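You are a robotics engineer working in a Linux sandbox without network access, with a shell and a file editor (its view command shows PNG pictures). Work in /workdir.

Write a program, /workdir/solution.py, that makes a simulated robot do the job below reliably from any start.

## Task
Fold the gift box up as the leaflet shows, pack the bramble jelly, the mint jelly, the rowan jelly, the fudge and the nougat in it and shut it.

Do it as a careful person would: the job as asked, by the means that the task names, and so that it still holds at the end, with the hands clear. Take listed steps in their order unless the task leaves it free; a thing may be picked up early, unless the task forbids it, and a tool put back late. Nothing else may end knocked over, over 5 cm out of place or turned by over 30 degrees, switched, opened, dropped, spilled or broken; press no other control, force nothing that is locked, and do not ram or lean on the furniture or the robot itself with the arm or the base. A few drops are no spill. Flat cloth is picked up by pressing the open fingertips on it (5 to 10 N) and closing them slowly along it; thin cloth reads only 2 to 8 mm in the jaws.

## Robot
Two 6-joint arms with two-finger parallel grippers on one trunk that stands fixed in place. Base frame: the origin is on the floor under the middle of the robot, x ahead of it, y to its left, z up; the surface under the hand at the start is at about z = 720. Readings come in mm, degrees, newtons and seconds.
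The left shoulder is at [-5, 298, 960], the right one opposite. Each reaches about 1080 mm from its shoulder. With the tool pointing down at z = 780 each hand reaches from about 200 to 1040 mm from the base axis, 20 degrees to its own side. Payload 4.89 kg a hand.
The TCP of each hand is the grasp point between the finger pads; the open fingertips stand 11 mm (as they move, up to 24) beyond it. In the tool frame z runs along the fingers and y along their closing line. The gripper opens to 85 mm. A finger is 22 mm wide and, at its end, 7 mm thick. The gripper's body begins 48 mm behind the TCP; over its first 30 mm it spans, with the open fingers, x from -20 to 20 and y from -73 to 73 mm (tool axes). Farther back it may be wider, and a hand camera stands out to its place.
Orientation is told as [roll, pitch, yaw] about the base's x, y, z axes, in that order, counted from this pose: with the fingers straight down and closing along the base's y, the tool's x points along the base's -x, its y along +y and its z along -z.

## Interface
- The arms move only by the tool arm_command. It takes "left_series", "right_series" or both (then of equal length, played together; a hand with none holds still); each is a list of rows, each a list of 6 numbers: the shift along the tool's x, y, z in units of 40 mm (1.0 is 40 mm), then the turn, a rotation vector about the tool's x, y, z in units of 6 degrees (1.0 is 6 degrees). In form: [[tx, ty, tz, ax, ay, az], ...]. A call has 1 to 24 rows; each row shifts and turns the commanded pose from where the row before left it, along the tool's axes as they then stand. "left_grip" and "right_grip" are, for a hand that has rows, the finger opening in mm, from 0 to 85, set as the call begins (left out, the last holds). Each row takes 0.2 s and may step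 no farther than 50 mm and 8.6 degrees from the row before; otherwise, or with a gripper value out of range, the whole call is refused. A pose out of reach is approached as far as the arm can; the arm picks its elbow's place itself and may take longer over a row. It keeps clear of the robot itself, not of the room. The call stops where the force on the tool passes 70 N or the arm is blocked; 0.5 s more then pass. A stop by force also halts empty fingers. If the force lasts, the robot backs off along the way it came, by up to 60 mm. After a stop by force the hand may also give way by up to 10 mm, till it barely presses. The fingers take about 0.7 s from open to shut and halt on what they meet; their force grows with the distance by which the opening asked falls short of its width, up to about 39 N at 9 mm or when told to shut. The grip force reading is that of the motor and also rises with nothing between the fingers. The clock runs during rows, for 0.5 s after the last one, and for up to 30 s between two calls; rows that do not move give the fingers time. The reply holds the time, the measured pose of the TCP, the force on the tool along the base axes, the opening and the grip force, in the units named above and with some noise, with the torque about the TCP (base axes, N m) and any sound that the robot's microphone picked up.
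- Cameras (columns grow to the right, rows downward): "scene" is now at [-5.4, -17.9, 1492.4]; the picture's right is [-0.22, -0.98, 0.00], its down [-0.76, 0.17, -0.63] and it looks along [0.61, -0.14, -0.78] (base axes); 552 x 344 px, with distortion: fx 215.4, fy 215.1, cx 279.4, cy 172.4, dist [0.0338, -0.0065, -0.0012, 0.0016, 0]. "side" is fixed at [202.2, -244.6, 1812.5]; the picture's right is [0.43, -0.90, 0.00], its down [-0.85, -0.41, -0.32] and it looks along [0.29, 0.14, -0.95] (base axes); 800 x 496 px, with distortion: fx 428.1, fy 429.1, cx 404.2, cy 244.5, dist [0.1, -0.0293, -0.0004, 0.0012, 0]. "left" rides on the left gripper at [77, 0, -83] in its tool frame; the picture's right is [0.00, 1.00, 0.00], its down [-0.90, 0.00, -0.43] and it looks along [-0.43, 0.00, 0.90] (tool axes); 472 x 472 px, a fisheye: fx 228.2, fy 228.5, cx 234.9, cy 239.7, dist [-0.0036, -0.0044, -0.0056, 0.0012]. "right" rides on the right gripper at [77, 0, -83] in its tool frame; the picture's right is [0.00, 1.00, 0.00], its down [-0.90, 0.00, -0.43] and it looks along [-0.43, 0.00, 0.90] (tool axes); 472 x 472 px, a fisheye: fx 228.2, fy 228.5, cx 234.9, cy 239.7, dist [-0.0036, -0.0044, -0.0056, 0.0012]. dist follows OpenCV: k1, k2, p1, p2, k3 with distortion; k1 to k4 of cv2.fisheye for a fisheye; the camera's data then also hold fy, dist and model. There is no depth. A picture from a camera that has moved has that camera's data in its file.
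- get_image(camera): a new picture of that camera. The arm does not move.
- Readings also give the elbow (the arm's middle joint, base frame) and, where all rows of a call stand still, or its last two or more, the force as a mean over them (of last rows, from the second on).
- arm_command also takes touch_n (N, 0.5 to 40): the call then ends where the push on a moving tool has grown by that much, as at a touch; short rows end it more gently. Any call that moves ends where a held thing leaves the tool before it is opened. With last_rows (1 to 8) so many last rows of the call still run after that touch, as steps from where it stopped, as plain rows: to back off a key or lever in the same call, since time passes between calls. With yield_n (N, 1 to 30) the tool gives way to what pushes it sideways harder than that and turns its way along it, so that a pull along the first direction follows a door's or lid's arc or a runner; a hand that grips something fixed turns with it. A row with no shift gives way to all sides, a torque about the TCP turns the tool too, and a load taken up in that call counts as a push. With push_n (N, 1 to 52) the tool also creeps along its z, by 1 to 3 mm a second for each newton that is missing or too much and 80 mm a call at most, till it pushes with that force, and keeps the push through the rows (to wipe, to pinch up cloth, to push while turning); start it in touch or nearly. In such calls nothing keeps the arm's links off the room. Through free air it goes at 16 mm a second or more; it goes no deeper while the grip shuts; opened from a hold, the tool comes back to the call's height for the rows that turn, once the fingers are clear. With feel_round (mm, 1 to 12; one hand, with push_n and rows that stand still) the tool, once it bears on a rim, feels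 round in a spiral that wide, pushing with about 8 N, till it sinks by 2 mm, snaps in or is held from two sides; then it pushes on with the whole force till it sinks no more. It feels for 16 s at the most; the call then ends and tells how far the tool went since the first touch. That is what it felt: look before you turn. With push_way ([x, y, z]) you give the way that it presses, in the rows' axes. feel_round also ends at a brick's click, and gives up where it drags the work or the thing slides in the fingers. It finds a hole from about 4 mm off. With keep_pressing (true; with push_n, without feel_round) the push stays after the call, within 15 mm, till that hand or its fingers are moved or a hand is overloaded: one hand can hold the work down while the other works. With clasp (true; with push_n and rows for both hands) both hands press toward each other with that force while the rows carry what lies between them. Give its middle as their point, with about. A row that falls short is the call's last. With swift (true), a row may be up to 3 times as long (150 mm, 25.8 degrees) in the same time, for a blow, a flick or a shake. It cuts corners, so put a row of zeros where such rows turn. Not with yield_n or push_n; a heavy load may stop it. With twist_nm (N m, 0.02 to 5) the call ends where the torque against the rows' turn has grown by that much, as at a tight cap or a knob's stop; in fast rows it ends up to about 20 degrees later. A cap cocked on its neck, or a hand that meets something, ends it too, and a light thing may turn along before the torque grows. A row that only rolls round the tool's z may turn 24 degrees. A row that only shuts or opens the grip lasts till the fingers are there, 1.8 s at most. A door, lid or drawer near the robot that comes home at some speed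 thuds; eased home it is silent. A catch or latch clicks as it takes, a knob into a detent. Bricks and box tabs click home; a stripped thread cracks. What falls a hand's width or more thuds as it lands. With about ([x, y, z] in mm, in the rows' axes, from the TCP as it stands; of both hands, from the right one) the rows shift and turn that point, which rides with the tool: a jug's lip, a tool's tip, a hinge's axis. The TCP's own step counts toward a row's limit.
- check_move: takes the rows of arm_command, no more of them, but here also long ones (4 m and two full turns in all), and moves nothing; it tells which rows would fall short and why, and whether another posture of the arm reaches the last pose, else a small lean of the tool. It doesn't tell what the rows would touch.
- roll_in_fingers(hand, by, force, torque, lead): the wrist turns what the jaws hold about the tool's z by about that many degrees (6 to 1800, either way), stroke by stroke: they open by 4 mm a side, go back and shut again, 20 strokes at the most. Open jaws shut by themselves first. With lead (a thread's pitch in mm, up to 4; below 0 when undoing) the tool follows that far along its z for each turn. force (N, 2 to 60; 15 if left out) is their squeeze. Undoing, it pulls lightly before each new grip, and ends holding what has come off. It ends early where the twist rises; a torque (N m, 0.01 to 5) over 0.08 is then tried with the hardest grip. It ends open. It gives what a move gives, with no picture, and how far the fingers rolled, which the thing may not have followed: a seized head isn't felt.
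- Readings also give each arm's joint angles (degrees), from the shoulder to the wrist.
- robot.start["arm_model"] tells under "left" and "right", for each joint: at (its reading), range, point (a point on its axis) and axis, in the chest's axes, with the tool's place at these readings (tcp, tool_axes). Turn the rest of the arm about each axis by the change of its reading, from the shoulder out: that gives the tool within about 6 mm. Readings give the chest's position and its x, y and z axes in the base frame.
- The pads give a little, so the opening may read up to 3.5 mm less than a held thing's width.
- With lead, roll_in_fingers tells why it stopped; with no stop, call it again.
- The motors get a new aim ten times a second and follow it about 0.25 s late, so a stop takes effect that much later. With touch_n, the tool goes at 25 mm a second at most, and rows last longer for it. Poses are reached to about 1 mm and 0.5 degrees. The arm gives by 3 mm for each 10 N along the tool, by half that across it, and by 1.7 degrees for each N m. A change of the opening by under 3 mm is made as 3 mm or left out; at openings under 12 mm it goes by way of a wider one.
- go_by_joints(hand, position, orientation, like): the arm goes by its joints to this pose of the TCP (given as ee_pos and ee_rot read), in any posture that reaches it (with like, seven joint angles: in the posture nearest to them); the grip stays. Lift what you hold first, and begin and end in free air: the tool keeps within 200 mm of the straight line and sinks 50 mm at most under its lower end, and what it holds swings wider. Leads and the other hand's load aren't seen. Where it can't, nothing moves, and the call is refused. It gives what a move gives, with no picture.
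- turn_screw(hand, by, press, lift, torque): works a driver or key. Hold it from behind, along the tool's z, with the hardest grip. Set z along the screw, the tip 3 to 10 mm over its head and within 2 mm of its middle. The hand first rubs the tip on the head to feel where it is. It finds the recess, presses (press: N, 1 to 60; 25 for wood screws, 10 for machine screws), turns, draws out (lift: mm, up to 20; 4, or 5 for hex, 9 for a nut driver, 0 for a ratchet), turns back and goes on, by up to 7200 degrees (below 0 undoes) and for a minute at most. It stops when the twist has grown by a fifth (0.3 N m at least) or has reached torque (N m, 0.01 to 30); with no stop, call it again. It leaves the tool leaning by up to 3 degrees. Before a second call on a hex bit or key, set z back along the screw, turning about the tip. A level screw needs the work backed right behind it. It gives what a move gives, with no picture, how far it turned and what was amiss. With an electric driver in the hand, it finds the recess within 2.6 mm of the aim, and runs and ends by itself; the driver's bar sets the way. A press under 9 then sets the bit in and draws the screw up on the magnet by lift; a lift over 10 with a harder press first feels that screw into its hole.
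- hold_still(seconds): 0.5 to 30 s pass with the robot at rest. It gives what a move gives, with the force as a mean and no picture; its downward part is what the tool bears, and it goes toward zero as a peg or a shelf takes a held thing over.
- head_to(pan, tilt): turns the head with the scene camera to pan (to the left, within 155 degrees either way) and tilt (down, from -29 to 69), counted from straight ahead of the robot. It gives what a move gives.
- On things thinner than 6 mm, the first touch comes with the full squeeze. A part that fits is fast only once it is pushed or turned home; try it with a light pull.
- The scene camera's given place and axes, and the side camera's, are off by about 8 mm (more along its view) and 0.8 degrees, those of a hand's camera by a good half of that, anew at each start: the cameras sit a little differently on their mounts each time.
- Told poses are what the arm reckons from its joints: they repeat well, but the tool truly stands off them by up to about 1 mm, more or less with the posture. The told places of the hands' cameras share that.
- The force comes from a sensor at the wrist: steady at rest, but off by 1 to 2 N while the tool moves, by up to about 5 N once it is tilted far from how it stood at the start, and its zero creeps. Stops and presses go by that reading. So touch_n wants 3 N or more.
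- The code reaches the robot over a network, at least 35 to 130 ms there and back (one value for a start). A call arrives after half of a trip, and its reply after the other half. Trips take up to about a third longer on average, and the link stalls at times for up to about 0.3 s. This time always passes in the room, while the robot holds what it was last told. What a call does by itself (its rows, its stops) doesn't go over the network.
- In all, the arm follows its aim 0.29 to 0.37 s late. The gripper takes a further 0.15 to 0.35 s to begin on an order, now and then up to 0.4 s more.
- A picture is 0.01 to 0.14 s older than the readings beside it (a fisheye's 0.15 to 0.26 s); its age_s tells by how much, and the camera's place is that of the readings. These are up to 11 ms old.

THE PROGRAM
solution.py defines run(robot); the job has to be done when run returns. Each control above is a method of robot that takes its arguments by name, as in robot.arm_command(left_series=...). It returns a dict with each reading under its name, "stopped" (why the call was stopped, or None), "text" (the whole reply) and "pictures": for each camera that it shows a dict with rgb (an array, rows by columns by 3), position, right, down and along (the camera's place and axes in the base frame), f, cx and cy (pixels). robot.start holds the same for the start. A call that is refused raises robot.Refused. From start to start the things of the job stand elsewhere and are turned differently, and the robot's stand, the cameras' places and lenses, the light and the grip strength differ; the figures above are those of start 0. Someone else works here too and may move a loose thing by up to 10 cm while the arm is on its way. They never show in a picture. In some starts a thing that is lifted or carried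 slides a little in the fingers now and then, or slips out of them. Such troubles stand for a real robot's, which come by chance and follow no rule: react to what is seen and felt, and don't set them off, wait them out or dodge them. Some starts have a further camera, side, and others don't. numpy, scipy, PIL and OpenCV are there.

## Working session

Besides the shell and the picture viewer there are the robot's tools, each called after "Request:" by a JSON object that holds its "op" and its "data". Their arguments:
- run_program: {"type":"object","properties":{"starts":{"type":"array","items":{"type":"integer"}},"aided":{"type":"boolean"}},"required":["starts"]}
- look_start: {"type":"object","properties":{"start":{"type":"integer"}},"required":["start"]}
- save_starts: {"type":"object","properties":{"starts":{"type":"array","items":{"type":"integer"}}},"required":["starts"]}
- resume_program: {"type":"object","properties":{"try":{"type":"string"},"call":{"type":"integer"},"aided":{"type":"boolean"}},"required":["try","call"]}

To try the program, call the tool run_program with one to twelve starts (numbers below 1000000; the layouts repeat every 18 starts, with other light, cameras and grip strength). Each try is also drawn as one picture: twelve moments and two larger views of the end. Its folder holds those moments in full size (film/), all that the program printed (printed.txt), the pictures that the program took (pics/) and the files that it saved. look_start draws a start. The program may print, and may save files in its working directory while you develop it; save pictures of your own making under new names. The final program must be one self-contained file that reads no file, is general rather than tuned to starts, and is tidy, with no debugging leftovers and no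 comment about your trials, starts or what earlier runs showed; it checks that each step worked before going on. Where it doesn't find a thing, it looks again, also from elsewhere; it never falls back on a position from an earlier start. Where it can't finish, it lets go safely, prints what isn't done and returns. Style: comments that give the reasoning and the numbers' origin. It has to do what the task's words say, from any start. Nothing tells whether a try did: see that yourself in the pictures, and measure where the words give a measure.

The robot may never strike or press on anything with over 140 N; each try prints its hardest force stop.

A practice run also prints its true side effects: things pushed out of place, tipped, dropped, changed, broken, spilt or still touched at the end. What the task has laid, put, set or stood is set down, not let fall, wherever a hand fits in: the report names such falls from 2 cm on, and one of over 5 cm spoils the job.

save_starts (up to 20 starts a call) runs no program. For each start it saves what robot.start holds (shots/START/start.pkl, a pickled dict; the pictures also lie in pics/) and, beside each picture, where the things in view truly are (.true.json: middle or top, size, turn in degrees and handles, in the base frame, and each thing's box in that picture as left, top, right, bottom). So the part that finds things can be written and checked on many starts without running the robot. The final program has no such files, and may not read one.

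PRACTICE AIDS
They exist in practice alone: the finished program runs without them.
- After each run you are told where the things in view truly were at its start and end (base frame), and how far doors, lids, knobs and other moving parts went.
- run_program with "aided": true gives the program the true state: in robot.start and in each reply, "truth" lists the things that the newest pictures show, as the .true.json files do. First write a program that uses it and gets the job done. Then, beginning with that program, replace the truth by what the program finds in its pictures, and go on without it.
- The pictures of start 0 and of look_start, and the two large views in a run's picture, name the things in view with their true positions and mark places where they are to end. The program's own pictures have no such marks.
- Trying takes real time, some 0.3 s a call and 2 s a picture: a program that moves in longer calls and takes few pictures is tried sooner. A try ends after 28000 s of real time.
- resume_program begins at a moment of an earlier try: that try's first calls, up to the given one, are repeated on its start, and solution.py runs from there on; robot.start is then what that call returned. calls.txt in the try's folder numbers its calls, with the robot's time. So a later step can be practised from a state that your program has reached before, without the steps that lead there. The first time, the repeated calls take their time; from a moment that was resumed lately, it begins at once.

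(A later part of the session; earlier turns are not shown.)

```bash
cd /workdir && cat src/g_move.py
```

```text
# ---------------------------------------------------------------- moving things

def leaning(yaw, lean):
    """The axes of a tool that closes level, with its fingers leaning away from its camera."""
    return turn(Z, yaw) @ turn(Y, -lean) @ DOWN


class Grasp:
    """A way to take an item and to set it down again.

    The jaws close along the item's axis across. Its top is tilted about that line, to the side that
    the fingers lean to, so a change of the lean between taking and setting down turns it over.
    """

    LEANS = (-55, 35)   # beyond these the wrist or the camera would come too near the table

    def __init__(self, item, across, yaw, lean, end_lean=None):
        self.item, self.across, self.yaw, self.lean = item, across, yaw, lean
        self.span = item.size[across]
        # Glass bears the full squeeze. A carton gets about 6 N, which is plenty for its weight.
        self.squeezed = self.span - (12 if item.is_jar else 3.5)
        top = 1 if across == 2 else 2
        self.section = item.size[[3 - across - top, top]]
        ahead, _, up = item.frame[:3, top] @ turn(Z, yaw)
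        self.tilt = round(math.degrees(math.atan2(ahead, up)))
        self.end_lean = wrap(self.tilt + lean + 10, 90) - 10 if end_lean is None else end_lean
        self.end_tilt = wrap(self.tilt + lean - self.end_lean)
        # The pads go to the item's middle, or as much higher as keeps the tips 5 over its foot. At
        # an upright jar it is 16, so that the fingers' knuckles stay above the walls.
        tips = 16 if item.is_jar and self.fits_box() else 5
        self.middle = (tip_length(self.span) - 12) * Z
        for angle in {lean, self.end_lean}:
            lacking = tips + np.abs(heading(angle)) @ (12, FINGER) - self.depth(angle)
            self.middle = self.middle - max(lacking, 0) * leaning(0, angle)[2]

    def depth(self, lean):
        """How far the item's foot is under its middle when the tool leans like that."""
        return np.abs(heading(self.tilt + self.lean - lean)) @ self.section[::-1] / 2

    def taking(self, lift=0):
        return tool_at(np.eye(4), self.item.frame[:3, 3] + lift * Z, leaning(self.yaw, self.lean), self.middle)

    def setting(self, place, foot_z, yaw):
        return tool_at(np.eye(4), (*place, foot_z + self.depth(self.end_lean)), leaning(yaw, self.end_lean),
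                       self.middle)

    def ends_upright(self):
        return self.across != 2 and self.end_tilt == 0

    def is_plain(self):
        return self.ends_upright() and self.tilt == 0

    def fits_box(self):
        return self.is_plain() and self.lean == 0 and self.across == 1


class Mover:
    """Carries the items, and slides the blank to where it can be folded."""

    CARRY = 80   # an item's foot is carried this high: well over the walls (54) and the jars (42)

    def __init__(self, arms, scene):
        self.arms, self.scene = arms, scene
        self.site = None
        self.loaded = None   # the hand that holds an item
        self.lane = None     # the spot last chosen for turning an item over
        self.blocked = []    # grasps for which the fingers found no room

    def in_way(self, site, points):
        """How far points lie outside the ground that the blank sweeps, and that the hands need round it."""
        swept = [BLANK.distance(self.scene.box.toward(site, share), points) for share in np.linspace(0.15, 1, 6)]
        return np.min([FINGER_ROOM.distance(site, points), *swept], axis=0) - 16

    def blockers(self, site):
        return [item for item in self.scene.found() if self.in_way(site, item.outline()).min() < 0 or not item.upright()]

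    def choose_site(self):
        """Square to the table's edge, clear of the furniture, and with every crease in reach."""
        box, table = self.scene.box, self.scene.table
        # The farthest places of the two wrists while they fold, in the working frame.
        wrists = ((169, -15, 0), (0, 110, 0)), ((156, 240, 0), (120, 110, 0))

        def cost(site):
            too_far = max(stretch(hand, carry(site.working_frame(), points)).max()
                          for hand, points in zip(site.hands(), wrists)) - REACH
            cramped = 70 - table.clearance(carry(site.frame(), np.insert(EDGE_POINT, 2, 0, axis=1))).min()
            overhang = 185 - (site['x'] - table.edge)   # a fingertip beside the blank reaches out to 180
            return (12 * max(too_far, 0) + 8 * max(cramped, 0) + 6 * max(overhang, 0)
                    + 70 * len(self.blockers(site)) + 0.3 * box.distance(site)[0])

        return min((box.but({'x': table.edge + depth, 'y': along * box.mirror(), 'yaw': 90 - 90 * box.mirror()})
                    for depth in range(166, 290, 6) for along in range(-150, 11, 10)), key=cost)

    def make_room(self):
        """Get the blank to its site and the items out of its way. True if anything had to be moved."""
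        self.site = self.site or self.choose_site()
        for item in self.scene.items:
            if item.lost:
                self.locate(item)
        blockers = self.blockers(self.site)
        for item in blockers:
            self.put_aside(item)
        shift, spin = self.scene.box.distance(self.site)
        if self.scene.calibration or shift > 25 or spin > 8:
            self.slide_blank(self.site)
            return True
        return bool(blockers)

    def slide_blank(self, site):
        """Drag the blank under two fingertips, which slip a little, so look again after each stretch."""
        arms, scene = self.arms, self.scene
        spots = dict(zip(site.hands(), ((-40, -30, CARD), (-40, 220, CARD))))
        for _ in range(2):
            tops = {hand: pose(carry(scene.box.working_frame(), spot) + 130 * Z, DOWN) for hand, spot in spots.items()}
            arms.lift_both(scene.level() + 120)
            arms.move({hand: [top] for hand, top in tops.items()}, dict.fromkeys(HANDS, 85))
            scene.follow(scene.look())
        before = scene.box
        for hand, spot in spots.items():
            arms.press(hand, tool_at(np.eye(4), carry(before.working_frame(), spot), DOWN), 10)
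        scene.follow(scene.look())
        if scene.box.distance(before)[0] > 25:
            raise Trouble('the blank has moved')
        if scene.calibration:
            scene.set_level(np.mean([arms.pose(hand)[2, 3] for hand in HANDS]) - tip_length(0) - CARD)
        for _ in range(12):
            shift, spin = scene.box.distance(site)
            if shift < 7 and spin < 2:
                return
            there = scene.box.toward(site, 1 / max(1, shift / 70, spin / 12))
            motion, paths = there.frame() @ np.linalg.inv(scene.box.frame()), {}
            for hand in HANDS:
                # Start from where the hand would only press down. It must bend by 2 mm before the blank follows.
                slack = shifted(arms.aim[hand], GIVE * (arms.force(hand) - 10 * Z))
                moved = motion @ slack
                paths[hand] = [shifted(moved, 2 * unit(moved[:3, 3] - slack[:3, 3]))]
            arms.move(paths, step=8)
            scene.box = there
            scene.follow(scene.look())
        raise Trouble('the blank does not slide')

    def choose_grasp(self, hand, item):
        """With the fingers clear of walls and neighbours, and upright if the arm reaches that far.

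        An item that lies wrong way up in a free lane gets a quarter turn.
        """
        scene = self.scene
        card = on_panels(scene.box.frames(), EDGE_PANEL, np.insert(EDGE_POINT, 2, 0, axis=1))
        obstacles = np.concatenate([card[card[:, 2] > scene.level() + 15, :2], [(0, 0)],
                                    *[other.outline() for other in scene.others(item)]])
        if item.is_jar and abs(item.frame[2, 2]) > 0.97:
            ways = [(1, yaw) for yaw in range(-90, 91, 15)]
        else:
            ways = [(across, wrap(math.degrees(math.atan2(y, x)) - 90, 180))
                    for across, (x, y, z) in enumerate(item.frame[:3, :3].T) if abs(z) < 0.6]
        across, yaw = min(ways, key=lambda way: abs(way[1]))
        tilt = Grasp(item, across, yaw, 0).tilt
        if self.lane is not None and np.linalg.norm(item.place - self.lane) < 30 and across != 2 and abs(tilt) in (90, 180):
            return Grasp(item, across, yaw, *Grasp.LEANS[::1 if tilt == 90 else -1])

        def cost(grasp):
            tool = grasp.taking()
            too_far = stretch(hand, tool[:3, 3] - 245 * tool[:3, 2]) - REACH   # the wrist is 245 behind the TCP
            fingers = item.place + np.outer((-1, 1), tool[:2, 1]) * (grasp.span / 2 + 15)
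            cramped = 35 - np.linalg.norm(obstacles[:, None] - fingers, axis=-1).min()
            failures = sum(old.item is item and abs(wrap(old.yaw - grasp.yaw, 180)) < 25 for old in self.blocked)
            return (10 * max(too_far, 0) + 3 * max(cramped, 0) + grasp.lean + 0.05 * abs(grasp.yaw) + 100 * failures
                    + 20 * (not grasp.fits_box()) + 30 * (grasp.across == 2) + 200 * abs(item.frame[2, grasp.across]))

        return min((Grasp(item, *way, lean) for way in ways for lean in (0, 10, 18, 26, 34)), key=cost)

    def travel(self, hand, goal, **options):
        """Go to a pose at carrying height, keeping away from the back of the table, where tall things stand."""
        here = self.arms.aim[hand]
        here = shifted(here, max(min(goal[2, 3], self.scene.level() + 120) - here[2, 3], 0) * Z)
        back = self.scene.table.edge + 280
        far = abs(goal[1, 3] - here[1, 3]) > 110
        corners = [shifted(end, -max(end[0, 3] - back, 0) * far * X) for end in (here, goal)]
        if np.linalg.norm(step_between(here, goal)[1]) > 120:
            # The short way round could lead through the last joint's end stop.
            corners.insert(1, pose((corners[0][:3, 3] + corners[1][:3, 3]) / 2, DOWN))
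        return self.arms.go(hand, here, *corners, goal, **options)

    def locate(self, item):
        """Find the item if need be. Returns the hand on its side, with the other one out of the way."""
        scene = self.scene
        self.arms.lift_both(scene.level() + 105)
        if item.lost or item.frame is None:
            scene.seek(item)
        hand, idle = HANDS if item.place[1] > 0 else HANDS[::-1]
        self.travel(idle, pose((scene.table.edge + 150, 400 * SIGN[idle], scene.level() + 280), DOWN), grip=85)
        if item.lost:
            scene.examine(hand, item)
        return hand

    def pick(self, item):
        """Lift an item. Returns the hand and the grasp."""
        arms, scene, hand = self.arms, self.scene, self.locate(item)
        item.lost = True
        for _ in range(4):
            before, grasp = item.place, self.choose_grasp(hand, item)
            self.travel(hand, grasp.taking(self.CARRY), grip=85)
            if not scene.stands(item):
                break
            if not scene.spot(scene.look(hand), [item]):
                raise Trouble(f'the {item.name} is no longer where it was')
            if np.linalg.norm(item.place - before) < 12:
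                break
        grasp = self.choose_grasp(hand, item)
        arms.go(hand, grasp.taking(2 * grasp.depth(grasp.lean) + 8), grip=min(grasp.span + 22, 85))
        arms.go(hand, grasp.taking(), step=10, touch_n=7)
        if arms.pose(hand)[2, 3] > grasp.taking(8)[2, 3]:
            self.blocked.append(grasp)
            raise Trouble(f'the fingers met something beside the {item.name}')
        arms.grip(hand, grasp.squeezed)
        arms.wait(0.5)
        self.check_hold(hand, grasp, True)
        self.loaded = hand
        self.check_hold(hand, grasp, arms.go(hand, grasp.taking(10), grasp.taking(self.CARRY), step=15, loaded=True))
        return hand, grasp

    def check_hold(self, hand, grasp, unstopped):
        if not unstopped or not grasp.squeezed + 1.2 < self.arms.opening(hand) < grasp.span + 4:
            self.loaded, grasp.item.frame[:2, 3] = None, self.arms.pose(hand)[:2, 3]
            raise Trouble(f'the {grasp.item.name} is not in the fingers')

    def bring(self, hand, grasp, place, yaw):
        goal = grasp.setting(place, self.scene.level() + self.CARRY, yaw)
        self.check_hold(hand, grasp, self.travel(hand, goal, loaded=True))

    def set_down(self, hand, grasp, place, yaw):
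        """Lower the item by touch, since it may have slid down in the fingers, and let go of it."""
        arms, scene, item = self.arms, self.scene, grasp.item

        def over(height):
            return grasp.setting(place, scene.floor(place) + height, yaw)

        if arms.go(hand, over(14), step=5, touch_n=5, loaded=True):
            arms.go(hand, over(-3), step=2, touch_n=4, loaded=True)
        self.check_hold(hand, grasp, True)
        if arms.pose(hand)[2, 3] > over(20)[2, 3]:
            raise Trouble(f'the {item.name} met something on its way down')
        arms.grip(hand, grasp.span + 9)
        self.loaded, item.frame = None, over(0) @ np.linalg.inv(grasp.taking()) @ item.frame
        arms.go(hand, over(self.CARRY), step=15)
        arms.grip(hand, 85)
        if not grasp.is_plain():
            scene.examine(hand, item)
        elif not scene.spot(scene.look(hand), [item]) or np.linalg.norm(item.place - place) > 12:
            raise Trouble(f'the {item.name} does not stand where it was put')
        item.lost = False

    def lack(self, hand, spots, item):
        """By how much in all these spots are too near to something, or too far for an upright hand."""
        scene = self.scene
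        lacks = [130 - scene.table.clearance(spots), scene.table.edge + 70 - spots[..., 0],
                 stretch(hand, spots) - (REACH - 30), 100 - SIGN[hand] * spots[..., 1],
                 item.radius + 25 - self.in_way(self.site, spots),
                 *[item.radius + other.radius + 50 - np.linalg.norm(spots - other.place, axis=-1)
                   for other in scene.others(item)]]
        return np.maximum(lacks, 0).sum(axis=0)

    def park(self, hand, grasp):
        """Set the held item on the nearest free spot. A fallen one needs a lane beyond it for the leaning hand."""
        item, spots = grasp.item, self.scene.table.grid.points[::4, ::4].reshape(-1, 2)
        lack = sum(self.lack(hand, spots + (ahead, 0), item) for ahead in (0, 100, 200)[:1 if grasp.is_plain() else 3])
        spot, yaw = spots[np.argmin(20 * lack + np.linalg.norm(spots - item.place, axis=1))], grasp.yaw
        if not grasp.is_plain():
            self.lane, yaw = spot, math.copysign(90, yaw) * (grasp.across == 2)
        self.bring(hand, grasp, spot, yaw)
        self.set_down(hand, grasp, spot, yaw)

    def take(self, item, suits):
        """Pick an item, and set it down and pick it anew till the grasp suits."""
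        for _ in range(7):
            hand, grasp = self.pick(item)
            if suits(grasp):
                return hand, grasp
            self.park(hand, grasp)
        raise Trouble(f'the {item.name} does not come to stand upright')

    def put_aside(self, item):
        self.park(*self.take(item, Grasp.is_plain))

    def slot(self, item):
        return carry(self.scene.box.working_frame(), (*item.slot, 0))[:2]

    def in_tray(self, item):
        """The item's outline in the working frame."""
        return carry(np.linalg.inv(self.scene.box.working_frame()), np.insert(item.outline(), 2, 0, axis=1))[:, :2]

    def is_packed(self, item):
        """Standing in the tray, and clear of where the wings, the flap and the back wall will come."""
        outline = self.in_tray(item)
        return not item.lost and self.scene.stands(item) and np.all((outline > (-87, -73)) & (outline < (87, 82)))

    def pack(self, item):
        scene = self.scene
        if item.lost:
            self.locate(item)
        for other in scene.others(item):
            # The item and the fingers that let go of it need this much room round the slot.
            if np.all(np.abs(self.in_tray(other) - item.slot) < ((23, 34) if item.is_jar else (33, 36)), axis=1).any():
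                self.put_aside(other)
        hand, grasp = self.take(item, Grasp.fits_box)
        for _ in range(4):
            # The fingers stand where the row leaves room: before and behind a jar, beside a carton.
            place = self.slot(item)
            yaw = wrap(scene.box['yaw'], 180) + (0 if item.is_jar else math.copysign(90, grasp.yaw))
            self.bring(hand, grasp, place, yaw)
            scene.follow(scene.look())
            if np.linalg.norm(self.slot(item) - place) < 2.5:
                break
        self.set_down(hand, grasp, place, yaw)

    def let_go(self):
        """After a trouble: stand a held item on whatever is below it, free the fingers and draw back."""
        arms, level = self.arms, self.scene.level()
        arms.holding.clear()
        hand, self.loaded = self.loaded, None
        if hand:
            arms.go(hand, shifted(arms.aim[hand], (level + 24 - arms.aim[hand][2, 3]) * Z), step=3, touch_n=4,
                    loaded=True)
        arms.move({hand: [arms.aim[hand]] * 6 for hand in HANDS},
                  {hand: np.clip(arms.opening(hand) + 10, 30, 85) for hand in HANDS})
        arms.lift_both(level + 130)
```

```bash
cd /workdir && cat src/a_head.py src/b_model.py src/e_arms.py
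```

```text
"""Fold the mailer-type gift box, pack three jars and two cartons in it, and shut it.

Lengths are in mm, angles in degrees, forces in N. A pose is a 4 x 4 matrix in the base frame.
The box's own frame lies on the table under the middle of its base, with y toward the lid.
"""
import math
import re
from contextlib import suppress
from functools import partial
from itertools import product

import cv2
import numpy as np
from scipy import ndimage
from scipy.spatial.transform import Rotation

HANDS = ('left', 'right')
X, Y, Z = np.eye(3)
DOWN = np.diag([-1., 1., -1.])   # the tool's axes at roll, pitch and yaw zero


class Trouble(Exception):
    """A step can't be finished; the text says which."""


# ---------------------------------------------------------------- geometry

def unit(v):
    v = np.asarray(v, float)
    return v / np.linalg.norm(v)


def heading(deg):
    """The plane unit vector at that angle."""
    return np.array([math.cos(math.radians(deg)), math.sin(math.radians(deg))])


def wrap(deg, period=360):
    return (deg + period / 2) % period - period / 2


def turn(axis, deg):
    return cv2.Rodrigues(unit(axis) * math.radians(deg))[0]


def pose(point=(0, 0, 0), axes=np.eye(3)):
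    result = np.eye(4)
    result[:3, :3], result[:3, 3] = axes, point
    return result


def shifted(start, by):
    return pose(start[:3, 3] + by, start[:3, :3])


def carry(frame, points):
    """Points given in a frame, told in that frame's parent."""
    return np.asarray(points, float) @ frame[:3, :3].T + frame[:3, 3]


def step_between(a, b):
    """Shift and rotation vector (degrees) from pose a to pose b, along a's axes."""
    back = a[:3, :3].T
    return back @ (b[:3, 3] - a[:3, 3]), Rotation.from_matrix(back @ b[:3, :3]).as_rotvec(degrees=True)


def blend(a, b, share):
    shift, spin = step_between(a, b)
    return a @ pose(shift * share, Rotation.from_rotvec(spin * share, degrees=True).as_matrix())


# ---------------------------------------------------------------- the blank

# The blank's cut, measured on hand-camera pictures rectified onto the table.
CARD = 3.0                                   # thickness; the creases turn about its mid-plane
SIDE_X, SIDE_HEIGHT, EAR_Y = 96.6, 50.7, 83.3
FRONT_Y, WALL_HEIGHT, TOP_WIDTH, INNER_HEIGHT = -86.5, 50.9, 7.0, 47.4
BACK_Y, LID_Y, FLAP_Y, FLAP_HEIGHT = 86.7, 137.6, 300.8, 41.8
WING_X, WING_HEIGHT = 91.6, 42.9
TOP_Y = FRONT_Y - WALL_HEIGHT
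INNER_Y = TOP_Y - TOP_WIDTH


class Panel:
    """A flat piece of the blank. Its outline starts and ends on the crease that carries it."""

    def __init__(self, parent, crease, outward, outline, creased=()):
        self.parent = parent
        self.crease = np.array([*crease, CARD / 2])
        self.outward = np.array([*outward, 0.])
        self.outline = np.array(outline, float)
        self.cut = [i not in creased and i != len(outline) - 1 for i in range(len(outline))]


def cut_blank():
    def across(*half):
        return list(half) + [(-x, y) for x, y in reversed(half)]

    panels = {
        'base': Panel(None, (0, 0), (0, 1), across((SIDE_X, FRONT_Y), (SIDE_X, BACK_Y)), (0, 1, 2)),
        'front wall': Panel('base', (0, FRONT_Y), (0, -1), across((SIDE_X, FRONT_Y), (SIDE_X, TOP_Y)), (1,)),
        'wall top': Panel('front wall', (0, TOP_Y), (0, -1), across((93.3, TOP_Y), (93.3, INNER_Y)), (1,)),
        'inner wall': Panel('wall top', (0, INNER_Y), (0, -1), across(
            (93.3, INNER_Y), (90.8, -191.8), (69, -191.8), (68, -194.7), (37, -194.7), (36, -191.8))),
        'back wall': Panel('base', (0, BACK_Y), (0, 1), across((SIDE_X, BACK_Y), (SIDE_X, LID_Y)), (1,)),
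        'lid': Panel('back wall', (0, LID_Y), (0, 1), across((WING_X, LID_Y), (WING_X, FLAP_Y)), (0, 1, 2)),
        'flap': Panel('lid', (0, FLAP_Y), (0, 1), across((86.8, FLAP_Y), (75.2, FLAP_Y + FLAP_HEIGHT)))}
    for name, sx in (('left', -1), ('right', 1)):
        rim = SIDE_X + SIDE_HEIGHT
        panels[f'{name} side'] = Panel('base', (sx * SIDE_X, 0), (sx, 0), [
            (sx * x, y) for x, y in ((SIDE_X, -EAR_Y), (rim, -EAR_Y), (rim, EAR_Y), (SIDE_X, EAR_Y))], (0, 2))
        for end, sy in (('front', -1), ('back', 1)):
            panels[f'{name} {end} ear'] = Panel(f'{name} side', (0, sy * EAR_Y), (0, sy), [
                (sx * x, sy * y) for x, y in ((100, EAR_Y), (100, 141.5), (135, 141.5), (145.4, 121), (145.4, EAR_Y))])
        panels[f'{name} wing'] = Panel('lid', (sx * WING_X, 0), (sx, 0), [
            (sx * x, y) for x, y in ((WING_X, 143), (104, 148), (117, 160.5), (126.5, 175), (134.5, 190.5),
                                     (134.5, 276.6), (WING_X, 293.6))])
    return panels


def edge_samples(panels, spacing=6):
    """Points along all outlines: their panel, place, outward normal, and whether the edge is a cut."""
    rows = []
    for index, panel in enumerate(panels.values()):
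        ends = np.roll(panel.outline, -1, axis=0)
        sense = np.sign(np.sum(panel.outline[:, 0] * ends[:, 1] - panel.outline[:, 1] * ends[:, 0]))
        for a, b, cut in zip(panel.outline, ends, panel.cut):
            count = int(np.linalg.norm(b - a) / spacing) - 1
            along = unit(b - a)
            for i in range(count):
                rows.append((index, *(a + (b - a) * (i + 1) / (count + 1)), along[1] * sense, -along[0] * sense, cut))
    rows = np.array(rows)
    return rows[:, 0].astype(int), rows[:, 1:3], rows[:, 3:5], rows[:, 5] > 0


PANELS = cut_blank()
CREASES = [name for name in PANELS if name != 'base']
EDGE_PANEL, EDGE_POINT, EDGE_NORMAL, EDGE_CUT = edge_samples(PANELS)


def in_polygon(points, polygon):
    x, y = points[:, :1], points[:, 1:]
    a, b = polygon, np.roll(polygon, -1, axis=0)
    spans = (a[:, 1] > y) != (b[:, 1] > y)
    crossing = a[:, 0] + (y - a[:, 1]) * (b[:, 0] - a[:, 0]) / (b[:, 1] - a[:, 1] + 1e-9)
    return np.sum(spans & (x < crossing), axis=1) % 2 == 1


class Box(dict):
    """Where the box stands (x, y, z, yaw) and how far each crease is folded from flat."""

    def __init__(self, *values, **more):
        super().__init__(dict.fromkeys(CREASES, 0.))
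        self.update(*values, **more)

    def but(self, changes):
        return Box({**self, **changes})

    def frame(self):
        return pose((self['x'], self['y'], self['z']), turn(Z, self['yaw']))

    def mirror(self):
        """1 if the box's own x leads away from the robot, else -1."""
        return 1 if heading(self['yaw'])[0] > 0 else -1

    def working_frame(self):
        """The box's own frame, mirrored if need be so that x leads away from the robot."""
        return self.frame() @ np.diag([self.mirror(), 1., 1., 1.])

    def hands(self):
        """The hand at the front wall's end and the hand at the lid's end."""
        return ('right', 'left')[::self.mirror()]

    def toward(self, other, share):
        return self.but({key: self[key] + share * (wrap(other[key] - self[key]) if key == 'yaw' else
                                                   other[key] - self[key]) for key in ('x', 'y', 'yaw')})

    def distance(self, other):
        """How far the other box is shifted, and how far it is turned."""
        return math.hypot(other['x'] - self['x'], other['y'] - self['y']), abs(wrap(other['yaw'] - self['yaw']))

    def frames(self):
        """For each panel, the pose that takes it from the flat blank to its present place."""
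        frames = {'base': self.frame()}
        for name in CREASES:
            panel = PANELS[name]
            fold = turn((panel.outward[1], -panel.outward[0], 0), self[name])
            frames[name] = frames[panel.parent] @ pose(panel.crease - fold @ panel.crease, fold)
        return np.array(list(frames.values()))

    def first_hit(self, eye, points, skip):
        """At which share of the way from eye to each point the card is first met, own panel aside."""
        nearest = np.full(len(points), np.inf)
        for index, (frame, panel) in enumerate(zip(self.frames(), PANELS.values())):
            back = np.linalg.inv(frame)
            start = carry(back, eye)
            rays = carry(back, points) - start
            share = (CARD / 2 - start[2]) / (rays[:, 2] + 1e-9)
            hit = (share > 0) & (skip != index) & in_polygon(start[:2] + rays[:, :2] * share[:, None], panel.outline)
            nearest = np.where(hit, np.minimum(nearest, share), nearest)
        return nearest


# ---------------------------------------------------------------- the arms

FINGER = 11        # half the width of a finger
GIVE = np.array([0.33, 0.33, 0.45])   # mm that a pressing arm yields per newton, along the base's axes
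SIGN = {'left': 1, 'right': -1}
REACH = 895        # see stretch; the arm's model gives 927 when straight


def stretch(hand, points):
    """How far a wrist above these points is from the arm's first axis."""
    return np.linalg.norm(np.asarray(points)[..., :2] - (60, 420 * SIGN[hand]), axis=-1)


def tip_length(opening):
    """How far the fingertips stand beyond the TCP: they swing on 57 mm links, 24.3 mm out when shut."""
    return math.sqrt(57.15 ** 2 - (opening / 2 - 6.5) ** 2) - 32.5


def tool_axes(pointing, closing):
    z = unit(pointing)
    y = unit(closing - z * np.dot(closing, z))
    return np.column_stack([np.cross(y, z), y, z])


def tool_at(frame, point, axes, part=(0, 0, tip_length(0))):
    """The TCP's pose that puts a part of the tool on a point, both point and axes given in a frame."""
    result = frame @ pose(np.asarray(point, float) - axes @ part, axes)
    # In a mirrored frame the same gripper results with its two fingers swapped.
    result[:3, 1] *= np.sign(np.linalg.det(frame))
    return result


class Arms:
    """Moves along absolute poses. The robot takes only relative rows, so its commanded pose is tracked here."""

    def __init__(self, robot):
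        self.robot, self.reply = robot, robot.start
        self.aim = {hand: self.pose(hand) for hand in HANDS}
        self.holding = set()   # hands that press on the work and must go on doing so after a stop
        self.clicks = 0

    def pose(self, hand):
        axes = Rotation.from_euler('xyz', self.reply[f'{hand}_ee_rot'], degrees=True).as_matrix() @ DOWN
        return pose(self.reply[f'{hand}_ee_pos'], axes)

    def force(self, hand):
        return np.array(self.reply[f'{hand}_ft_force'])

    def opening(self, hand):
        return self.reply[f'{hand}_grip_width']

    def note(self, reply):
        self.reply = reply
        self.clicks += sum(line.count('click') for line in reply['text'].split('\n') if line.startswith('heard'))

    def wait(self, seconds):
        self.note(self.robot.hold_still(seconds=seconds))

    def rows(self, hand, poses):
        steps = [step_between(a, b) for a, b in zip([self.aim[hand]] + poses, poses)]
        return [[*map(float, shift / 40), *map(float, spin / 6)] for shift, spin in steps]

    def move(self, paths, grips=None, step=40, spin=8, loaded=False, **options):
        """Take hands through lists of poses together. False if a touch, or the loss of a load, ended it."""
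        count = max(map(len, paths.values()))
        corners = {hand: [self.aim[hand], *path] + [path[-1]] * (count - len(path)) for hand, path in paths.items()}
        dense = {hand: [] for hand in paths}
        for i in range(count):
            sizes = [np.linalg.norm(step_between(*path[i:i + 2]), axis=1) / (step, spin) for path in corners.values()]
            parts = max(1, math.ceil(np.max(sizes)))
            for hand, path in corners.items():
                dense[hand] += [blend(path[i], path[i + 1], (j + 1) / parts) for j in range(parts)]
        options.update({f'{hand}_grip': round(float(width), 1) for hand, width in (grips or {}).items()})
        done, total = 0, len(dense[hand])
        while done < total:
            chunk = {hand: path[done:done + 24] for hand, path in dense.items()}
            series = {f'{hand}_series': self.rows(hand, path) for hand, path in chunk.items()}
            self.note(self.robot.arm_command(**series, **options))
            self.aim.update({hand: path[-1] for hand, path in chunk.items()})
            stop = self.reply['stopped']
            if 'out of reach' in self.reply['text']:
                self.aim.update({hand: self.pose(hand) for hand in (HANDS if stop else paths)})
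                raise Trouble('a pose was out of reach')
            if not stop:
                done += 24
                continue
            # A stop sets both commanded poses to the measured ones, which takes a holding hand's push away.
            pushes = {hand: [self.aim[hand]] for hand in self.holding - set(paths)}
            self.aim = {hand: self.pose(hand) for hand in HANDS}
            if 'passed its limit' in stop or 'blocked' in stop:
                raise Trouble(stop)
            if pushes:
                self.move(pushes, step=5)
            if loaded or 'left the tool' not in stop:
                return False
            # A panel that springs off a finger counts as a lost load; go on from the nearest row ahead.
            row = int(re.search(r'row (\d+)', stop).group(1))
            done += max(row - 2, 0)
        return True

    def go(self, hand, *poses, grip=None, **options):
        return self.move({hand: poses}, None if grip is None else {hand: grip}, **options)

    def grip(self, hand, opening):
        """The fingers start up to 0.75 s late and take 0.7 s; three still rows and the call's end cover most."""
        self.go(hand, *[self.aim[hand]] * 3, grip=opening)
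        self.wait(0.5)

    def rise(self, hand, height, **options):
        self.holding.discard(hand)
        here = self.pose(hand)
        self.go(hand, shifted(here, 3 * Z), shifted(here, height * Z), **options)

    def lift_both(self, level):
        """Both hands stop pressing and go straight up to that height, if they are below it."""
        self.holding.clear()
        self.move({hand: [shifted(self.pose(hand), max(level - self.pose(hand)[2, 3], 0) * Z)] for hand in HANDS})

    def settle(self):
        """At rest in free air the measured poses are the commanded ones, which undoes any drift."""
        self.aim = {hand: self.pose(hand) for hand in HANDS}

    def lower(self, hand, goal, **options):
        """Go down through what should be free air."""
        if not self.go(hand, goal, step=10, touch_n=7, **options):
            raise Trouble('a hand met something on its way down')

    def press(self, hand, touching, force):
        """Press with shut fingers, which first meet the work at that pose, and keep pressing."""
        self.go(hand, shifted(touching, 70 * Z), grip=0)
        self.lower(hand, shifted(touching, 7 * Z))
        rest = self.force(hand)
        self.go(hand, shifted(touching, -GIVE * force * Z), step=3)
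        for _ in range(4):
            # Sideways forces are evened out too, so that all of the friction is left for holding.
            missing = force * Z - (self.force(hand) - rest)
            if np.abs(missing).max() < 2.5:
                break
            self.go(hand, shifted(self.aim[hand], -0.9 * GIVE * missing), step=3)
        if (self.force(hand) - rest)[2] < force / 2:
            raise Trouble('the holding hand found nothing to press on')
        self.holding.add(hand)
```

```bash
cd /workdir && ls runs/053_start6; grep -n -i -E "TOUCH|trouble|met some" runs/053_start6/log.txt | head -60; cat dev/harness.py dev/x5.py
```

```text
calls.txt
film
film.png
log.txt
pics
printed.txt
solution.py
state_8.pkl
state_9.pkl
8:TROUBLE pack the bramble jelly : the bramble jelly is not in the fingers ['pack:1280', '_bring:1908', '_ch:1830', 'check_hold:1195']
15:   [430] pack:1275>take:1249>park:1241>set_down:1209 stopped in row 9 (right hand): TOUCH
18:   [452] pack:1275>take:1246>pick:1181 stopped in row 6 (right hand): TOUCH
19:TROUBLE pack the bramble jelly : the fingers met something beside the bramble jelly ['pack:1275', 'take:1246', 'pick:1184']
23:   [484] pack:1275>take:1246>pick:1181 stopped in row 6 (right hand): TOUCH
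24:TROUBLE pack the bramble jelly : the fingers met something beside the bramble jelly ['pack:1275', 'take:1246', 'pick:1184']
31:   [523] pack:1275>take:1249>park:1241>set_down:1209 stopped in row 9 (right hand): TOUCH
48:TROUBLE pack the mint jelly : the mint jelly is not in the fingers ['pack:1280', '_bring:1908', '_ch:1830', 'check_hold:1195']
54:   [614] pack:1275>take:1249>park:1241>set_down:1209 stopped in row 9 (right hand): TOUCH
57:   [636] pack:1275>take:1246>pick:1181 stopped in row 6 (right hand): TOUCH
58:TROUBLE pack the mint jelly : the fingers met something beside the mint jelly ['pack:1275', 'take:1246', 'pick:1184']
62:   [664] pack:1275>take:1246>pick:1181 stopped in row 6 (right hand): TOUCH
63:TROUBLE pack the mint jelly : the fingers met something beside the mint jelly ['pack:1275', 'take:1246', 'pick:1184']
67:   [692] pack:1275>take:1246>pick:1181 stopped in row 6 (right hand): TOUCH
68:TROUBLE pack the mint jelly : the fingers met something beside the mint jelly ['pack:1275', 'take:1246', 'pick:1184']
72:   [720] pack:1275>take:1246>pick:1181 stopped in row 6 (right hand): TOUCH
73:TROUBLE pack the mint jelly : the fingers met something beside the mint jelly ['pack:1275', 'take:1246', 'pick:1184']
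77:   [748] pack:1275>take:1246>pick:1181 stopped in row 6 (right hand): TOUCH
78:TROUBLE pack the mint jelly : the fingers met something beside the mint jelly ['pack:1275', 'take:1246', 'pick:1184']

# ================= dev harness
import pickle, base64, builtins, sys, traceback, time
np.set_printoptions(precision=1, suppress=True, linewidth=200)
_LOG = open('log.txt', 'w')
def print(*a, **k):
    builtins.print(*a, file=_LOG, flush=True)
SH = {'left side':'LS','right side':'RS','left front ear':'LFE','right front ear':'RFE','left back ear':'LBE','right back ear':'RBE','front wall':'FW','wall top':'WT','inner wall':'IW','back wall':'BW','lid':'LID','left wing':'LW','right wing':'RW','flap':'FL'}
PROXY = []
class Proxy:
    def __init__(s, robot, n=0):
        PROXY[:] = [s]; s.r = robot; s.start = robot.start; s.n = n; s.Refused = robot.Refused; s.truth = {}; s.fresh = {}; s.t = 0; s.verbose = False
    def __getattr__(s, name):
        def call(**k):
            r = getattr(s.r, name)(**k); s.n += 1; s.t = r.get('time_s', s.t)
            odd = [l for l in r['text'].split('\n') if not re.match('time_s|left_|right_|chest|head pan|(left|right) joints allow|hardest press|stops so far', l)]
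            if name != 'get_image': s.fresh = {}
            if odd and name != 'get_image': print(f'   [{s.n}] {where()}', ' | '.join(odd).split('; the commanded pose')[0].replace('the force on the tool changed by as much as was asked', 'TOUCH')[:230])
            if name == 'arm_command' and s.verbose: print(f'   [{s.n}] {where()}', *[f'{h[0]}: F{np.array(r[h+"_ft_force"])} w{r[h+"_grip_width"]}' for h in HANDS if h+'_series' in k])
            for t in r.get('truth', []) if name == 'get_image' else []:
                key = t['name'].replace('gift box ', '').replace('lid wing', 'wing').replace('lid flap', 'flap'); s.truth[key] = t; s.fresh[key] = t
            return r
        return call
def where():
    return '>'.join(f'{f.name}:{f.lineno}' for f in traceback.extract_stack() if f.name not in ('<module>', 'call', 'where', 'go', 'move', 'run', 'follow_', 'attempt', '_follow', 'report', '<lambda>') and 'solution' in f.filename)[-60:]
_follow0 = Scene.follow
def _follow(s, views, *a):
    try:
        sup = _follow0(s, views, *a); sh = '%.2f' % share(sup)
    except Trouble:
        report(s, 'FAILED'); raise
    report(s, sh); return sup
Scene.follow = _follow
def report(s, tag=''):
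    p = s.arms.robot; b = s.box; t = p.fresh.get('gift box')
    out = f'[{p.n}] t={p.t:.0f} {where()} {tag} box {b["x"]:.1f} {b["y"]:.1f} {b["z"]:.1f} {b["yaw"]:.1f}'
    if t: out += f' (err {b["x"]-t["centre"][0]:.1f} {b["y"]-t["centre"][1]:.1f} {wrap(b["yaw"]-t["yaw"]):.1f})'
    for k, n in SH.items():
        tr = p.fresh.get(k, {}).get('now')
        if (abs(b[k]) > 3 or (tr and abs(tr) > 3)) and not (abs(b[k] - 90) < 6 and abs((tr or 90) - 90) < 6 and n not in ('BW', 'LID')): out += f' {n}={b[k]:.0f}' + (f'/{tr:.0f}' if tr is not None else '')
    print(out)
def TT(arms, tag='', cams=HANDS):
    p = arms.robot
    for c in cams: p.get_image(camera=c)
    print(f'   TT[{p.n}]', tag, ' '.join(f'{n}={p.fresh[k]["now"]}' for k, n in SH.items() if k in p.fresh and abs(p.fresh[k]['now']) > 3), *[f'{h[0]}F{arms.force(h)}' for h in HANDS])
TRIES, STOP = 6, 99
_init0 = Folder.__init__
def _init(s, arms, *a):
    _init0(s, arms, *a); s.begun = arms.begun
Folder.__init__ = _init
def hook(arms, scene, mover): pass
_ch0 = Mover.check_hold
def _ch(s, hand, grasp, ok):
    print(f'   hold[{s.arms.robot.n}] {grasp.item.name[:3]} a{grasp.across} y{grasp.yaw:.0f} l{grasp.lean}>{grasp.end_lean:.0f} t{grasp.tilt} w={s.arms.opening(hand)} g={s.arms.reply[hand+"_gripper_force"]} z={s.arms.pose(hand)[2,3]:.1f} F{s.arms.force(hand)}' + ('' if ok else ' STOPPED'))
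    _ch0(s, hand, grasp, ok)
Mover.check_hold = _ch
_spot0 = Scene.spot
def _spot(s, views, items, *a):
    seen = _spot0(s, views, items, *a); p = s.arms.robot; out = []
    for i in items:
        t = p.fresh.get(i.name)
        if i in seen and t:
            e = i.place - t['centre'][:2]
            if len(items) == 1 or np.abs(e).max() > 8: out.append(f'{i.name[:3]} at {i.place} err {e}' + ('' if i.is_jar else f' {wrap(math.degrees(math.atan2(i.frame[1,0],i.frame[0,0]))-t["yaw"],180):.0f}') + f' z{t["centre"][2]}')
        elif len(items) == 1 or i in seen: out.append(f'{i.name[:3]} {"seen at %s" % i.place if i in seen else "NOT SEEN"} truth {t}')
    if out: print(f'   spot[{p.n}]', *out)
    return seen
Scene.spot = _spot
_ff0 = find_fallen
def find_fallen(item, views, *a):
    q, f = _ff0(item, views, *a); t = PROXY[0].fresh.get(item.name) or {}
    print(f'   fallen[{PROXY[0].n}] {where()[-30:]} {item.name[:3]} q={q:.2f} at {f[:3,3]} top {f[:3,2]} x {f[:3,0]} | truth', t.get('centre'), t.get('tilt'))
    return q, f
def checkpoint(name, arms, scene, mover, what=''):
    p = arms.robot
    st = dict(n=p.n, aim=arms.aim, holding=arms.holding, clicks=arms.clicks, mounts=scene.mounts, box=dict(scene.box), items=[dict(i.__dict__) for i in scene.items], at=name,
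              edge=scene.table.edge, room=np.minimum(scene.table.room, 255).astype(np.uint8), site=mover.site and dict(mover.site), begun=set(arms.begun))
    pickle.dump(st, open(f'state_{name}.pkl', 'wb')); print(f'== {name} {what}: call {p.n} t={p.t:.0f}')
def restore(robot):
    import zlib
    st = pickle.loads(zlib.decompress(base64.b64decode(STATE)))
    arms = Arms(Proxy(robot, st['n'])); arms.aim, arms.holding, arms.clicks = st['aim'], st['holding'], st['clicks']
    scene = Scene(arms); scene.mounts = st['mounts']; scene.box = Box(st['box'])
    for i, d in zip(scene.items, st['items']): 
        if 'frame' in d: i.frame, i.lost = d['frame'], d['lost']
        elif d['place'] is not None: i.stand(d['place'], d['yaw'], scene.floor(d['place']))
    scene.table = Table.__new__(Table); scene.table.grid = table_grid(2); scene.table.edge = st['edge']; scene.table.room = cv2.resize(st['room'], scene.table.grid.points.shape[1::-1]).astype(float)
    mover = Mover(arms, scene); mover.site = st['site'] and Box(st['site'])
    Scene.set_level = lambda s, z: (s.box.update(z=z), setattr(s, 'calibration', None)); scene.calibration = st['at'] == 1
    return arms, scene, mover, st['begun'], st['at']

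def spy(arms, names, cams=('right',)):
    """log the truth after every go() called directly from these functions"""
    go0 = Arms.go
    def go(s, *a, **k):
        r = go0(s, *a, **k); f = sys._getframe(1)
        if f.f_code.co_name in names or f.f_code.co_name == 'grip' and f.f_back.f_code.co_name in names: TT(s, f'{f.f_code.co_name}:{f.f_lineno} w={s.opening(a[0])}', cams)
        return r
    Arms.go = go

def run(robot):
    global STATE
    if 'STATE' in globals(): arms, scene, mover, begun, at = restore(robot)
    else:
        arms = Arms(Proxy(robot)); scene = Scene(arms); mover = Mover(arms, scene); begun = set(); at = 0
    arms.begun = begun
    hook(arms, scene, mover)
    for i, (what, how) in enumerate(steps(scene, mover, Folder(arms, scene, mover))):
        if i < at: continue
        if i: checkpoint(i, arms, scene, mover, what)
        for attempt in range(TRIES):
            try:
                how(); break
            except (Trouble, robot.Refused) as e:
                print('TROUBLE', what, ':', e, [f'{f.name}:{f.lineno}' for f in traceback.extract_tb(e.__traceback__)][1:]); TT(arms)
                try: mover.let_go()
                except (Trouble, robot.Refused) as e: print('TROUBLE let go', e)
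        else:
            print('GIVE UP'); return
        if i == 0: print('mounts', *scene.mounts.values(), 'edge', scene.table.edge, [t.name for t in scene.items if t.frame is None])
        if i == 1: print('site', mover.site['x'], mover.site['y'], 'mounts', *scene.mounts.values())
        if i >= STOP: break
    arms.wait(5); TT(arms, 'END')
# practice only: let items fall on purpose, to test the recovery
DROPS = {'bramble jelly': [(10, -72)], 'mint jelly': [(-35, 20)], 'rowan jelly': [(30, -97)], 'fudge': [(0, 290)], 'nougat': [(20, 30)]}
_bring0 = Mover.bring
def _bring(s, hand, grasp, place, yaw):
    if sys._getframe(1).f_code.co_name == 'pack' and DROPS.get(grasp.item.name):
        at = DROPS[grasp.item.name].pop(0)
        _bring0(s, hand, grasp, carry(s.scene.box.working_frame(), (*at, 0))[:2], (yaw + grasp.yaw) / 2)
        print('   DROP', grasp.item.name, at); s.arms.grip(hand, 85); s.arms.wait(1); s.check_hold(hand, grasp, False)
    _bring0(s, hand, grasp, place, yaw)
Mover.bring = _bring
```

```bash
cd /workdir && sed -n 1,80p runs/053_start6/log.txt | cut -c1-260; sed -n 445,456p runs/053_start6/calls.txt | cut -c1-400; ls runs/053_start6/pics | head -80
```

```text
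== 8 pack the bramble jelly: call 376 t=0
   spot[381] bra at [ 645. -431.] err [-4.  1.] z741.0
   hold[386] bra a1 y0 l0>0 t0 w=41.6 g=30.8 z=757.4 F[1.  0.1 0.1]
   hold[387] bra a1 y0 l0>0 t0 w=41.6 g=30.4 z=837.1 F[ 1.1 -0.8 -1.5]
   hold[388] bra a1 y0 l0>0 t0 w=41.6 g=31.0 z=837.3 F[ 0.6 -0.4 -1.1]
   DROP bramble jelly (10, -72)
   hold[391] bra a1 y0 l0>0 t0 w=85.2 g=0.0 z=837.3 F[ 0.4 -0.1 -0.1] STOPPED
TROUBLE pack the bramble jelly : the bramble jelly is not in the fingers ['pack:1280', '_bring:1908', '_ch:1830', 'check_hold:1195']
   TT[393]  LS=89.6 RS=89.6 LFE=89.6 LBE=88.8 RBE=85.1 FW=89.5 WT=93.5 IW=85.7 lF[-0.5  0.7 -0.4] rF[ 0.4 -0.1 -0.1]
   fallen[405] >fit_item:919>find_fallen:1847 bra q=0.39 at [ 750.1 -153.3  744.3] top [-0.  1.  0.] x [-0.  0. -1.] | truth [751.0, -152.0, 745.0] 90
   fallen[418] >fit_item:919>find_fallen:1847 bra q=0.52 at [ 750.7 -152.7  741.9] top [0. 1. 0.] x [ 0.  0. -1.] | truth [751.0, -152.0, 745.0] 90
   hold[426] bra a1 y89 l0>0 t90 w=41.6 g=30.9 z=753.0 F[1.3 0.8 0.9]
   hold[427] bra a1 y89 l0>0 t90 w=41.6 g=30.9 z=832.2 F[ 1.7  0.1 -0.7]
   hold[428] bra a1 y89 l0>0 t90 w=41.6 g=30.8 z=831.2 F[ 0.6  0.5 -1. ]
   [430] pack:1275>take:1249>park:1241>set_down:1209 stopped in row 9 (right hand): TOUCH
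   hold[430] bra a1 y89 l0>0 t90 w=41.6 g=30.9 z=751.6 F[ 1.6 -0.1 -0.6]
   fallen[447] >fit_item:919>find_fallen:1847 bra q=0.39 at [ 700.9 -537.1  739.9] top [ 1. -0.  0.] x [ 0. -0. -1.] | truth [702.0, -537.0, 742.0] 90
   [452] pack:1275>take:1246>pick:1181 stopped in row 6 (right hand): TOUCH
TROUBLE pack the bramble jelly : the fingers met something beside the bramble jelly ['pack:1275', 'take:1246', 'pick:1184']
   TT[454]  LS=89.6 LFE=89.6 FW=89.5 WT=93.5 IW=85.7 LW=90.8 RW=90.9 FL=79.2 lF[-0.3  0.7 -0.5] rF[ 0.4 -0.8  0.4]
   fallen[466] >fit_item:919>find_fallen:1847 bra q=0.23 at [ 706.4 -532.7  747.7] top [ 0.4 -0.5 -0.8] x [-0.4  0.6 -0.6] | truth [702.0, -537.0, 742.0] 90
   fallen[479] >fit_item:919>find_fallen:1847 bra q=0.45 at [ 700.3 -537.4  739.3] top [1. 0. 0.] x [ 0.  0. -1.] | truth [702.0, -537.0, 742.0] 90
   [484] pack:1275>take:1246>pick:1181 stopped in row 6 (right hand): TOUCH
TROUBLE pack the bramble jelly : the fingers met something beside the bramble jelly ['pack:1275', 'take:1246', 'pick:1184']
   TT[486]  LS=89.6 LFE=89.6 FW=89.5 WT=93.5 IW=85.7 LW=90.8 RW=90.9 FL=79.2 lF[ 0.2  0.8 -0.5] rF[ 0.2 -0.2  0.7]
   fallen[498] >fit_item:919>find_fallen:1847 bra q=0.22 at [ 705.9 -533.2  748. ] top [ 0.3 -0.5 -0.8] x [-0.4  0.7 -0.6] | truth [702.0, -537.0, 742.0] 90
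   fallen[511] >fit_item:919>find_fallen:1847 bra q=0.46 at [ 700.2 -538.   739.8] top [ 1. -0.  0.] x [-0.  0. -1.] | truth [702.0, -537.0, 742.0] 90
   hold[519] bra a1 y-0 l-55>35 t90 w=41.6 g=30.9 z=746.1 F[ 0.9 -0.3 -0.6]
   hold[520] bra a1 y-0 l-55>35 t90 w=41.6 g=31.2 z=825.6 F[ 0.9  0.2 -1.6]
   hold[521] bra a1 y-0 l-55>35 t90 w=41.6 g=30.8 z=830.1 F[ 0.9  1.8 -0.9]
   [523] pack:1275>take:1249>park:1241>set_down:1209 stopped in row 9 (right hand): TOUCH
   hold[523] bra a1 y-0 l-55>35 t90 w=41.6 g=31.4 z=748.9 F[0.8 1.1 0.4]
   fallen[540] >fit_item:919>find_fallen:1847 bra q=0.56 at [ 698.5 -545.3  738.6] top [0. 0. 1.] x [-0.  1.  0.] | truth [700.0, -544.0, 741.0] 0
   spot[545] bra at [ 697. -542.] err [-3.  2.] z741.0
   hold[550] bra a1 y-30 l0>0 t0 w=41.6 g=31.4 z=758.1 F[1.2 0.2 0.1]
   hold[551] bra a1 y-30 l0>0 t0 w=41.6 g=31.0 z=838.0 F[ 0.5  0.6 -1.3]
   hold[552] bra a1 y-30 l0>0 t0 w=41.6 g=31.1 z=838.9 F[ 0.7  0.7 -1.8]
[555] t=986 pack:1281 0.63 box 737.7 -103.9 719.4 -1.8 (err -2.3 -0.9 -0.8) RBE=84/85 FL=80
   hold[557] bra a1 y-30 l0>0 t0 w=41.6 g=30.9 z=761.0 F[0.3 0.  2. ]
   spot[564] bra at [682. -63.] err [-2.  1.] z744.0
== 9 pack the mint jelly: call 564 t=1000
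   spot[569] min at [ 821. -391.] err [-4.  1.] z741.0
   hold[574] min a1 y0 l0>0 t0 w=42.8 g=32.8 z=759.0 F[0.6 0.1 0.8]
   hold[575] min a1 y0 l0>0 t0 w=42.8 g=33.3 z=838.5 F[ 0.7  0.5 -0.7]
   hold[576] min a1 y0 l0>0 t0 w=42.8 g=32.5 z=839.4 F[ 1.4 -0.1 -0.8]
   DROP mint jelly (-35, 20)
   hold[579] min a1 y0 l0>0 t0 w=85.2 g=0.0 z=839.3 F[ 0.8  0.2 -0.3] STOPPED
TROUBLE pack the mint jelly : the mint jelly is not in the fingers ['pack:1280', '_bring:1908', '_ch:1830', 'check_hold:1195']
   TT[581]  LS=89.6 RS=89.6 LFE=89.6 LBE=88.7 RBE=85.1 FW=89.5 WT=93.5 IW=85.7 lF[ 0.1  0.9 -0.4] rF[ 0.8  0.2 -0.3]
   fallen[602] >fit_item:919>find_fallen:1847 min q=0.60 at [ 713.2 -148.   744. ] top [ 0.5 -0.9  0. ] x [ 0. -0. -1.] | truth [716.0, -148.0, 745.0] 90
   hold[610] min a1 y-62 l0>0 t90 w=42.4 g=32.5 z=755.8 F[0.8 0.5 0.9]
   hold[611] min a1 y-62 l0>0 t90 w=42.4 g=32.6 z=835.9 F[ 1.   0.9 -0.5]
   hold[612] min a1 y-62 l0>0 t90 w=42.4 g=32.6 z=831.9 F[ 1.   0.3 -1.5]
   [614] pack:1275>take:1249>park:1241>set_down:1209 stopped in row 9 (right hand): TOUCH
   hold[614] min a1 y-62 l0>0 t90 w=42.4 g=32.4 z=752.9 F[ 1.6  0.9 -1.2]
   fallen[631] >fit_item:919>find_fallen:1847 min q=0.53 at [ 686.  -523.3  739.9] top [ 1. -0. -0.] x [-0. -0. -1.] | truth [687.0, -523.0, 742.0] 90
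   [636] pack:1275>take:1246>pick:1181 stopped in row 6 (right hand): TOUCH
TROUBLE pack the mint jelly : the fingers met something beside the mint jelly ['pack:1275', 'take:1246', 'pick:1184']
   TT[638]  LS=89.6 LFE=89.6 FW=89.5 WT=93.4 IW=85.7 LW=90.8 RW=90.9 FL=79.2 lF[ 0.2  1.2 -0.6] rF[0.4 0.3 0.9]
   spot[646] min at [ 677. -522.] err [-10.   1.] z742.0
   fallen[659] >fit_item:919>find_fallen:1847 min q=0.51 at [ 686.1 -523.2  739.5] top [ 1.  0. -0.] x [-0.  0. -1.] | truth [687.0, -523.0, 742.0] 90
   [664] pack:1275>take:1246>pick:1181 stopped in row 6 (right hand): TOUCH
TROUBLE pack the mint jelly : the fingers met something beside the mint jelly ['pack:1275', 'take:1246', 'pick:1184']
   TT[666]  LS=89.6 LFE=89.6 FW=89.5 WT=93.4 IW=85.7 LW=90.8 RW=90.9 FL=79.2 lF[ 0.   1.3 -0.7] rF[ 0.1  0.3 -0.1]
   spot[674] min at [ 677. -522.] err [-10.   1.] z742.0
   fallen[687] >fit_item:919>find_fallen:1847 min q=0.51 at [ 685.5 -522.5  739.8] top [ 1.  0. -0.] x [-0. -0. -1.] | truth [687.0, -523.0, 742.0] 90
   [692] pack:1275>take:1246>pick:1181 stopped in row 6 (right hand): TOUCH
TROUBLE pack the mint jelly : the fingers met something beside the mint jelly ['pack:1275', 'take:1246', 'pick:1184']
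   TT[694]  LS=89.6 LFE=89.6 FW=89.5 WT=93.4 IW=85.7 LW=90.8 RW=90.9 FL=79.2 lF[-0.3  1.4 -0.6] rF[ 0.1 -0.3  1.5]
   spot[702] min at [ 677. -522.] err [-10.   1.] z742.0
   fallen[715] >fit_item:919>find_fallen:1847 min q=0.52 at [ 686.4 -522.7  739.2] top [ 1.  0. -0.] x [-0. -0. -1.] | truth [687.0, -523.0, 742.0] 90
   [720] pack:1275>take:1246>pick:1181 stopped in row 6 (right hand): TOUCH
TROUBLE pack the mint jelly : the fingers met something beside the mint jelly ['pack:1275', 'take:1246', 'pick:1184']
   TT[722]  LS=89.6 LFE=89.6 FW=89.5 WT=93.4 IW=85.7 LW=90.8 RW=90.9 FL=79.2 lF[ 0.1  1.2 -0.5] rF[0.  0.6 0.9]
   spot[730] min at [ 677. -522.] err [-10.   1.] z742.0
   fallen[743] >fit_item:919>find_fallen:1847 min q=0.50 at [ 685.5 -523.6  740.7] top [ 1.  0. -0.] x [-0. -0. -1.] | truth [687.0, -523.0, 742.0] 90
   [748] pack:1275>take:1246>pick:1181 stopped in row 6 (right hand): TOUCH
TROUBLE pack the mint jelly : the fingers met something beside the mint jelly ['pack:1275', 'take:1246', 'pick:1184']
   TT[750]  LS=89.6 LFE=89.6 FW=89.5 WT=93.4 IW=85.7 LW=90.8 RW=90.9 FL=79.2 lF[ 0.1  1.  -0.8] rF[0.2 0.3 1.3]
GIVE UP
445 810.0 s arm_command
446 811.1 s hold_still
447 811.2 s get_image
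448 815.6 s arm_command
449 817.0 s arm_command
450 820.5 s arm_command
451 822.0 s arm_command
452 824.7 s arm_command
453 824.8 s get_image
454 824.8 s get_image
455 827.1 s arm_command
456 828.4 s arm_command
428_right.json
428_right.png
433_right.json
433_right.png
444_left.json
444_left.png
445_right.json
445_right.png
452_left.json
452_left.png
453_right.json
453_right.png
457_left.json
457_left.png
458_right.json
458_right.png
462_right.json
462_right.png
465_right.json
465_right.png
468_right.json
468_right.png
471_right.json
471_right.png
492_right.json
492_right.png
495_right.json
495_right.png
498_right.json
498_right.png
501_right.json
501_right.png
507_left.json
507_left.png
508_right.json
508_right.png
516_left.json
516_left.png
517_right.json
517_right.png
520_left.json
520_left.png
521_right.json
521_right.png
525_right.json
525_right.png
528_right.json
528_right.png
531_right.json
531_right.png
534_right.json
534_right.png
541_left.json
541_left.png
542_right.json
542_right.png
549_left.json
549_left.png
550_right.json
550_right.png
553_left.json
553_left.png
554_right.json
554_right.png
558_right.json
558_right.png
561_right.json
561_right.png
564_right.json
564_right.png
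567_right.json
567_right.png
588_right.json
588_right.png
591_right.json
591_right.png
594_right.json
594_right.png
597_right.json
597_right.png
```

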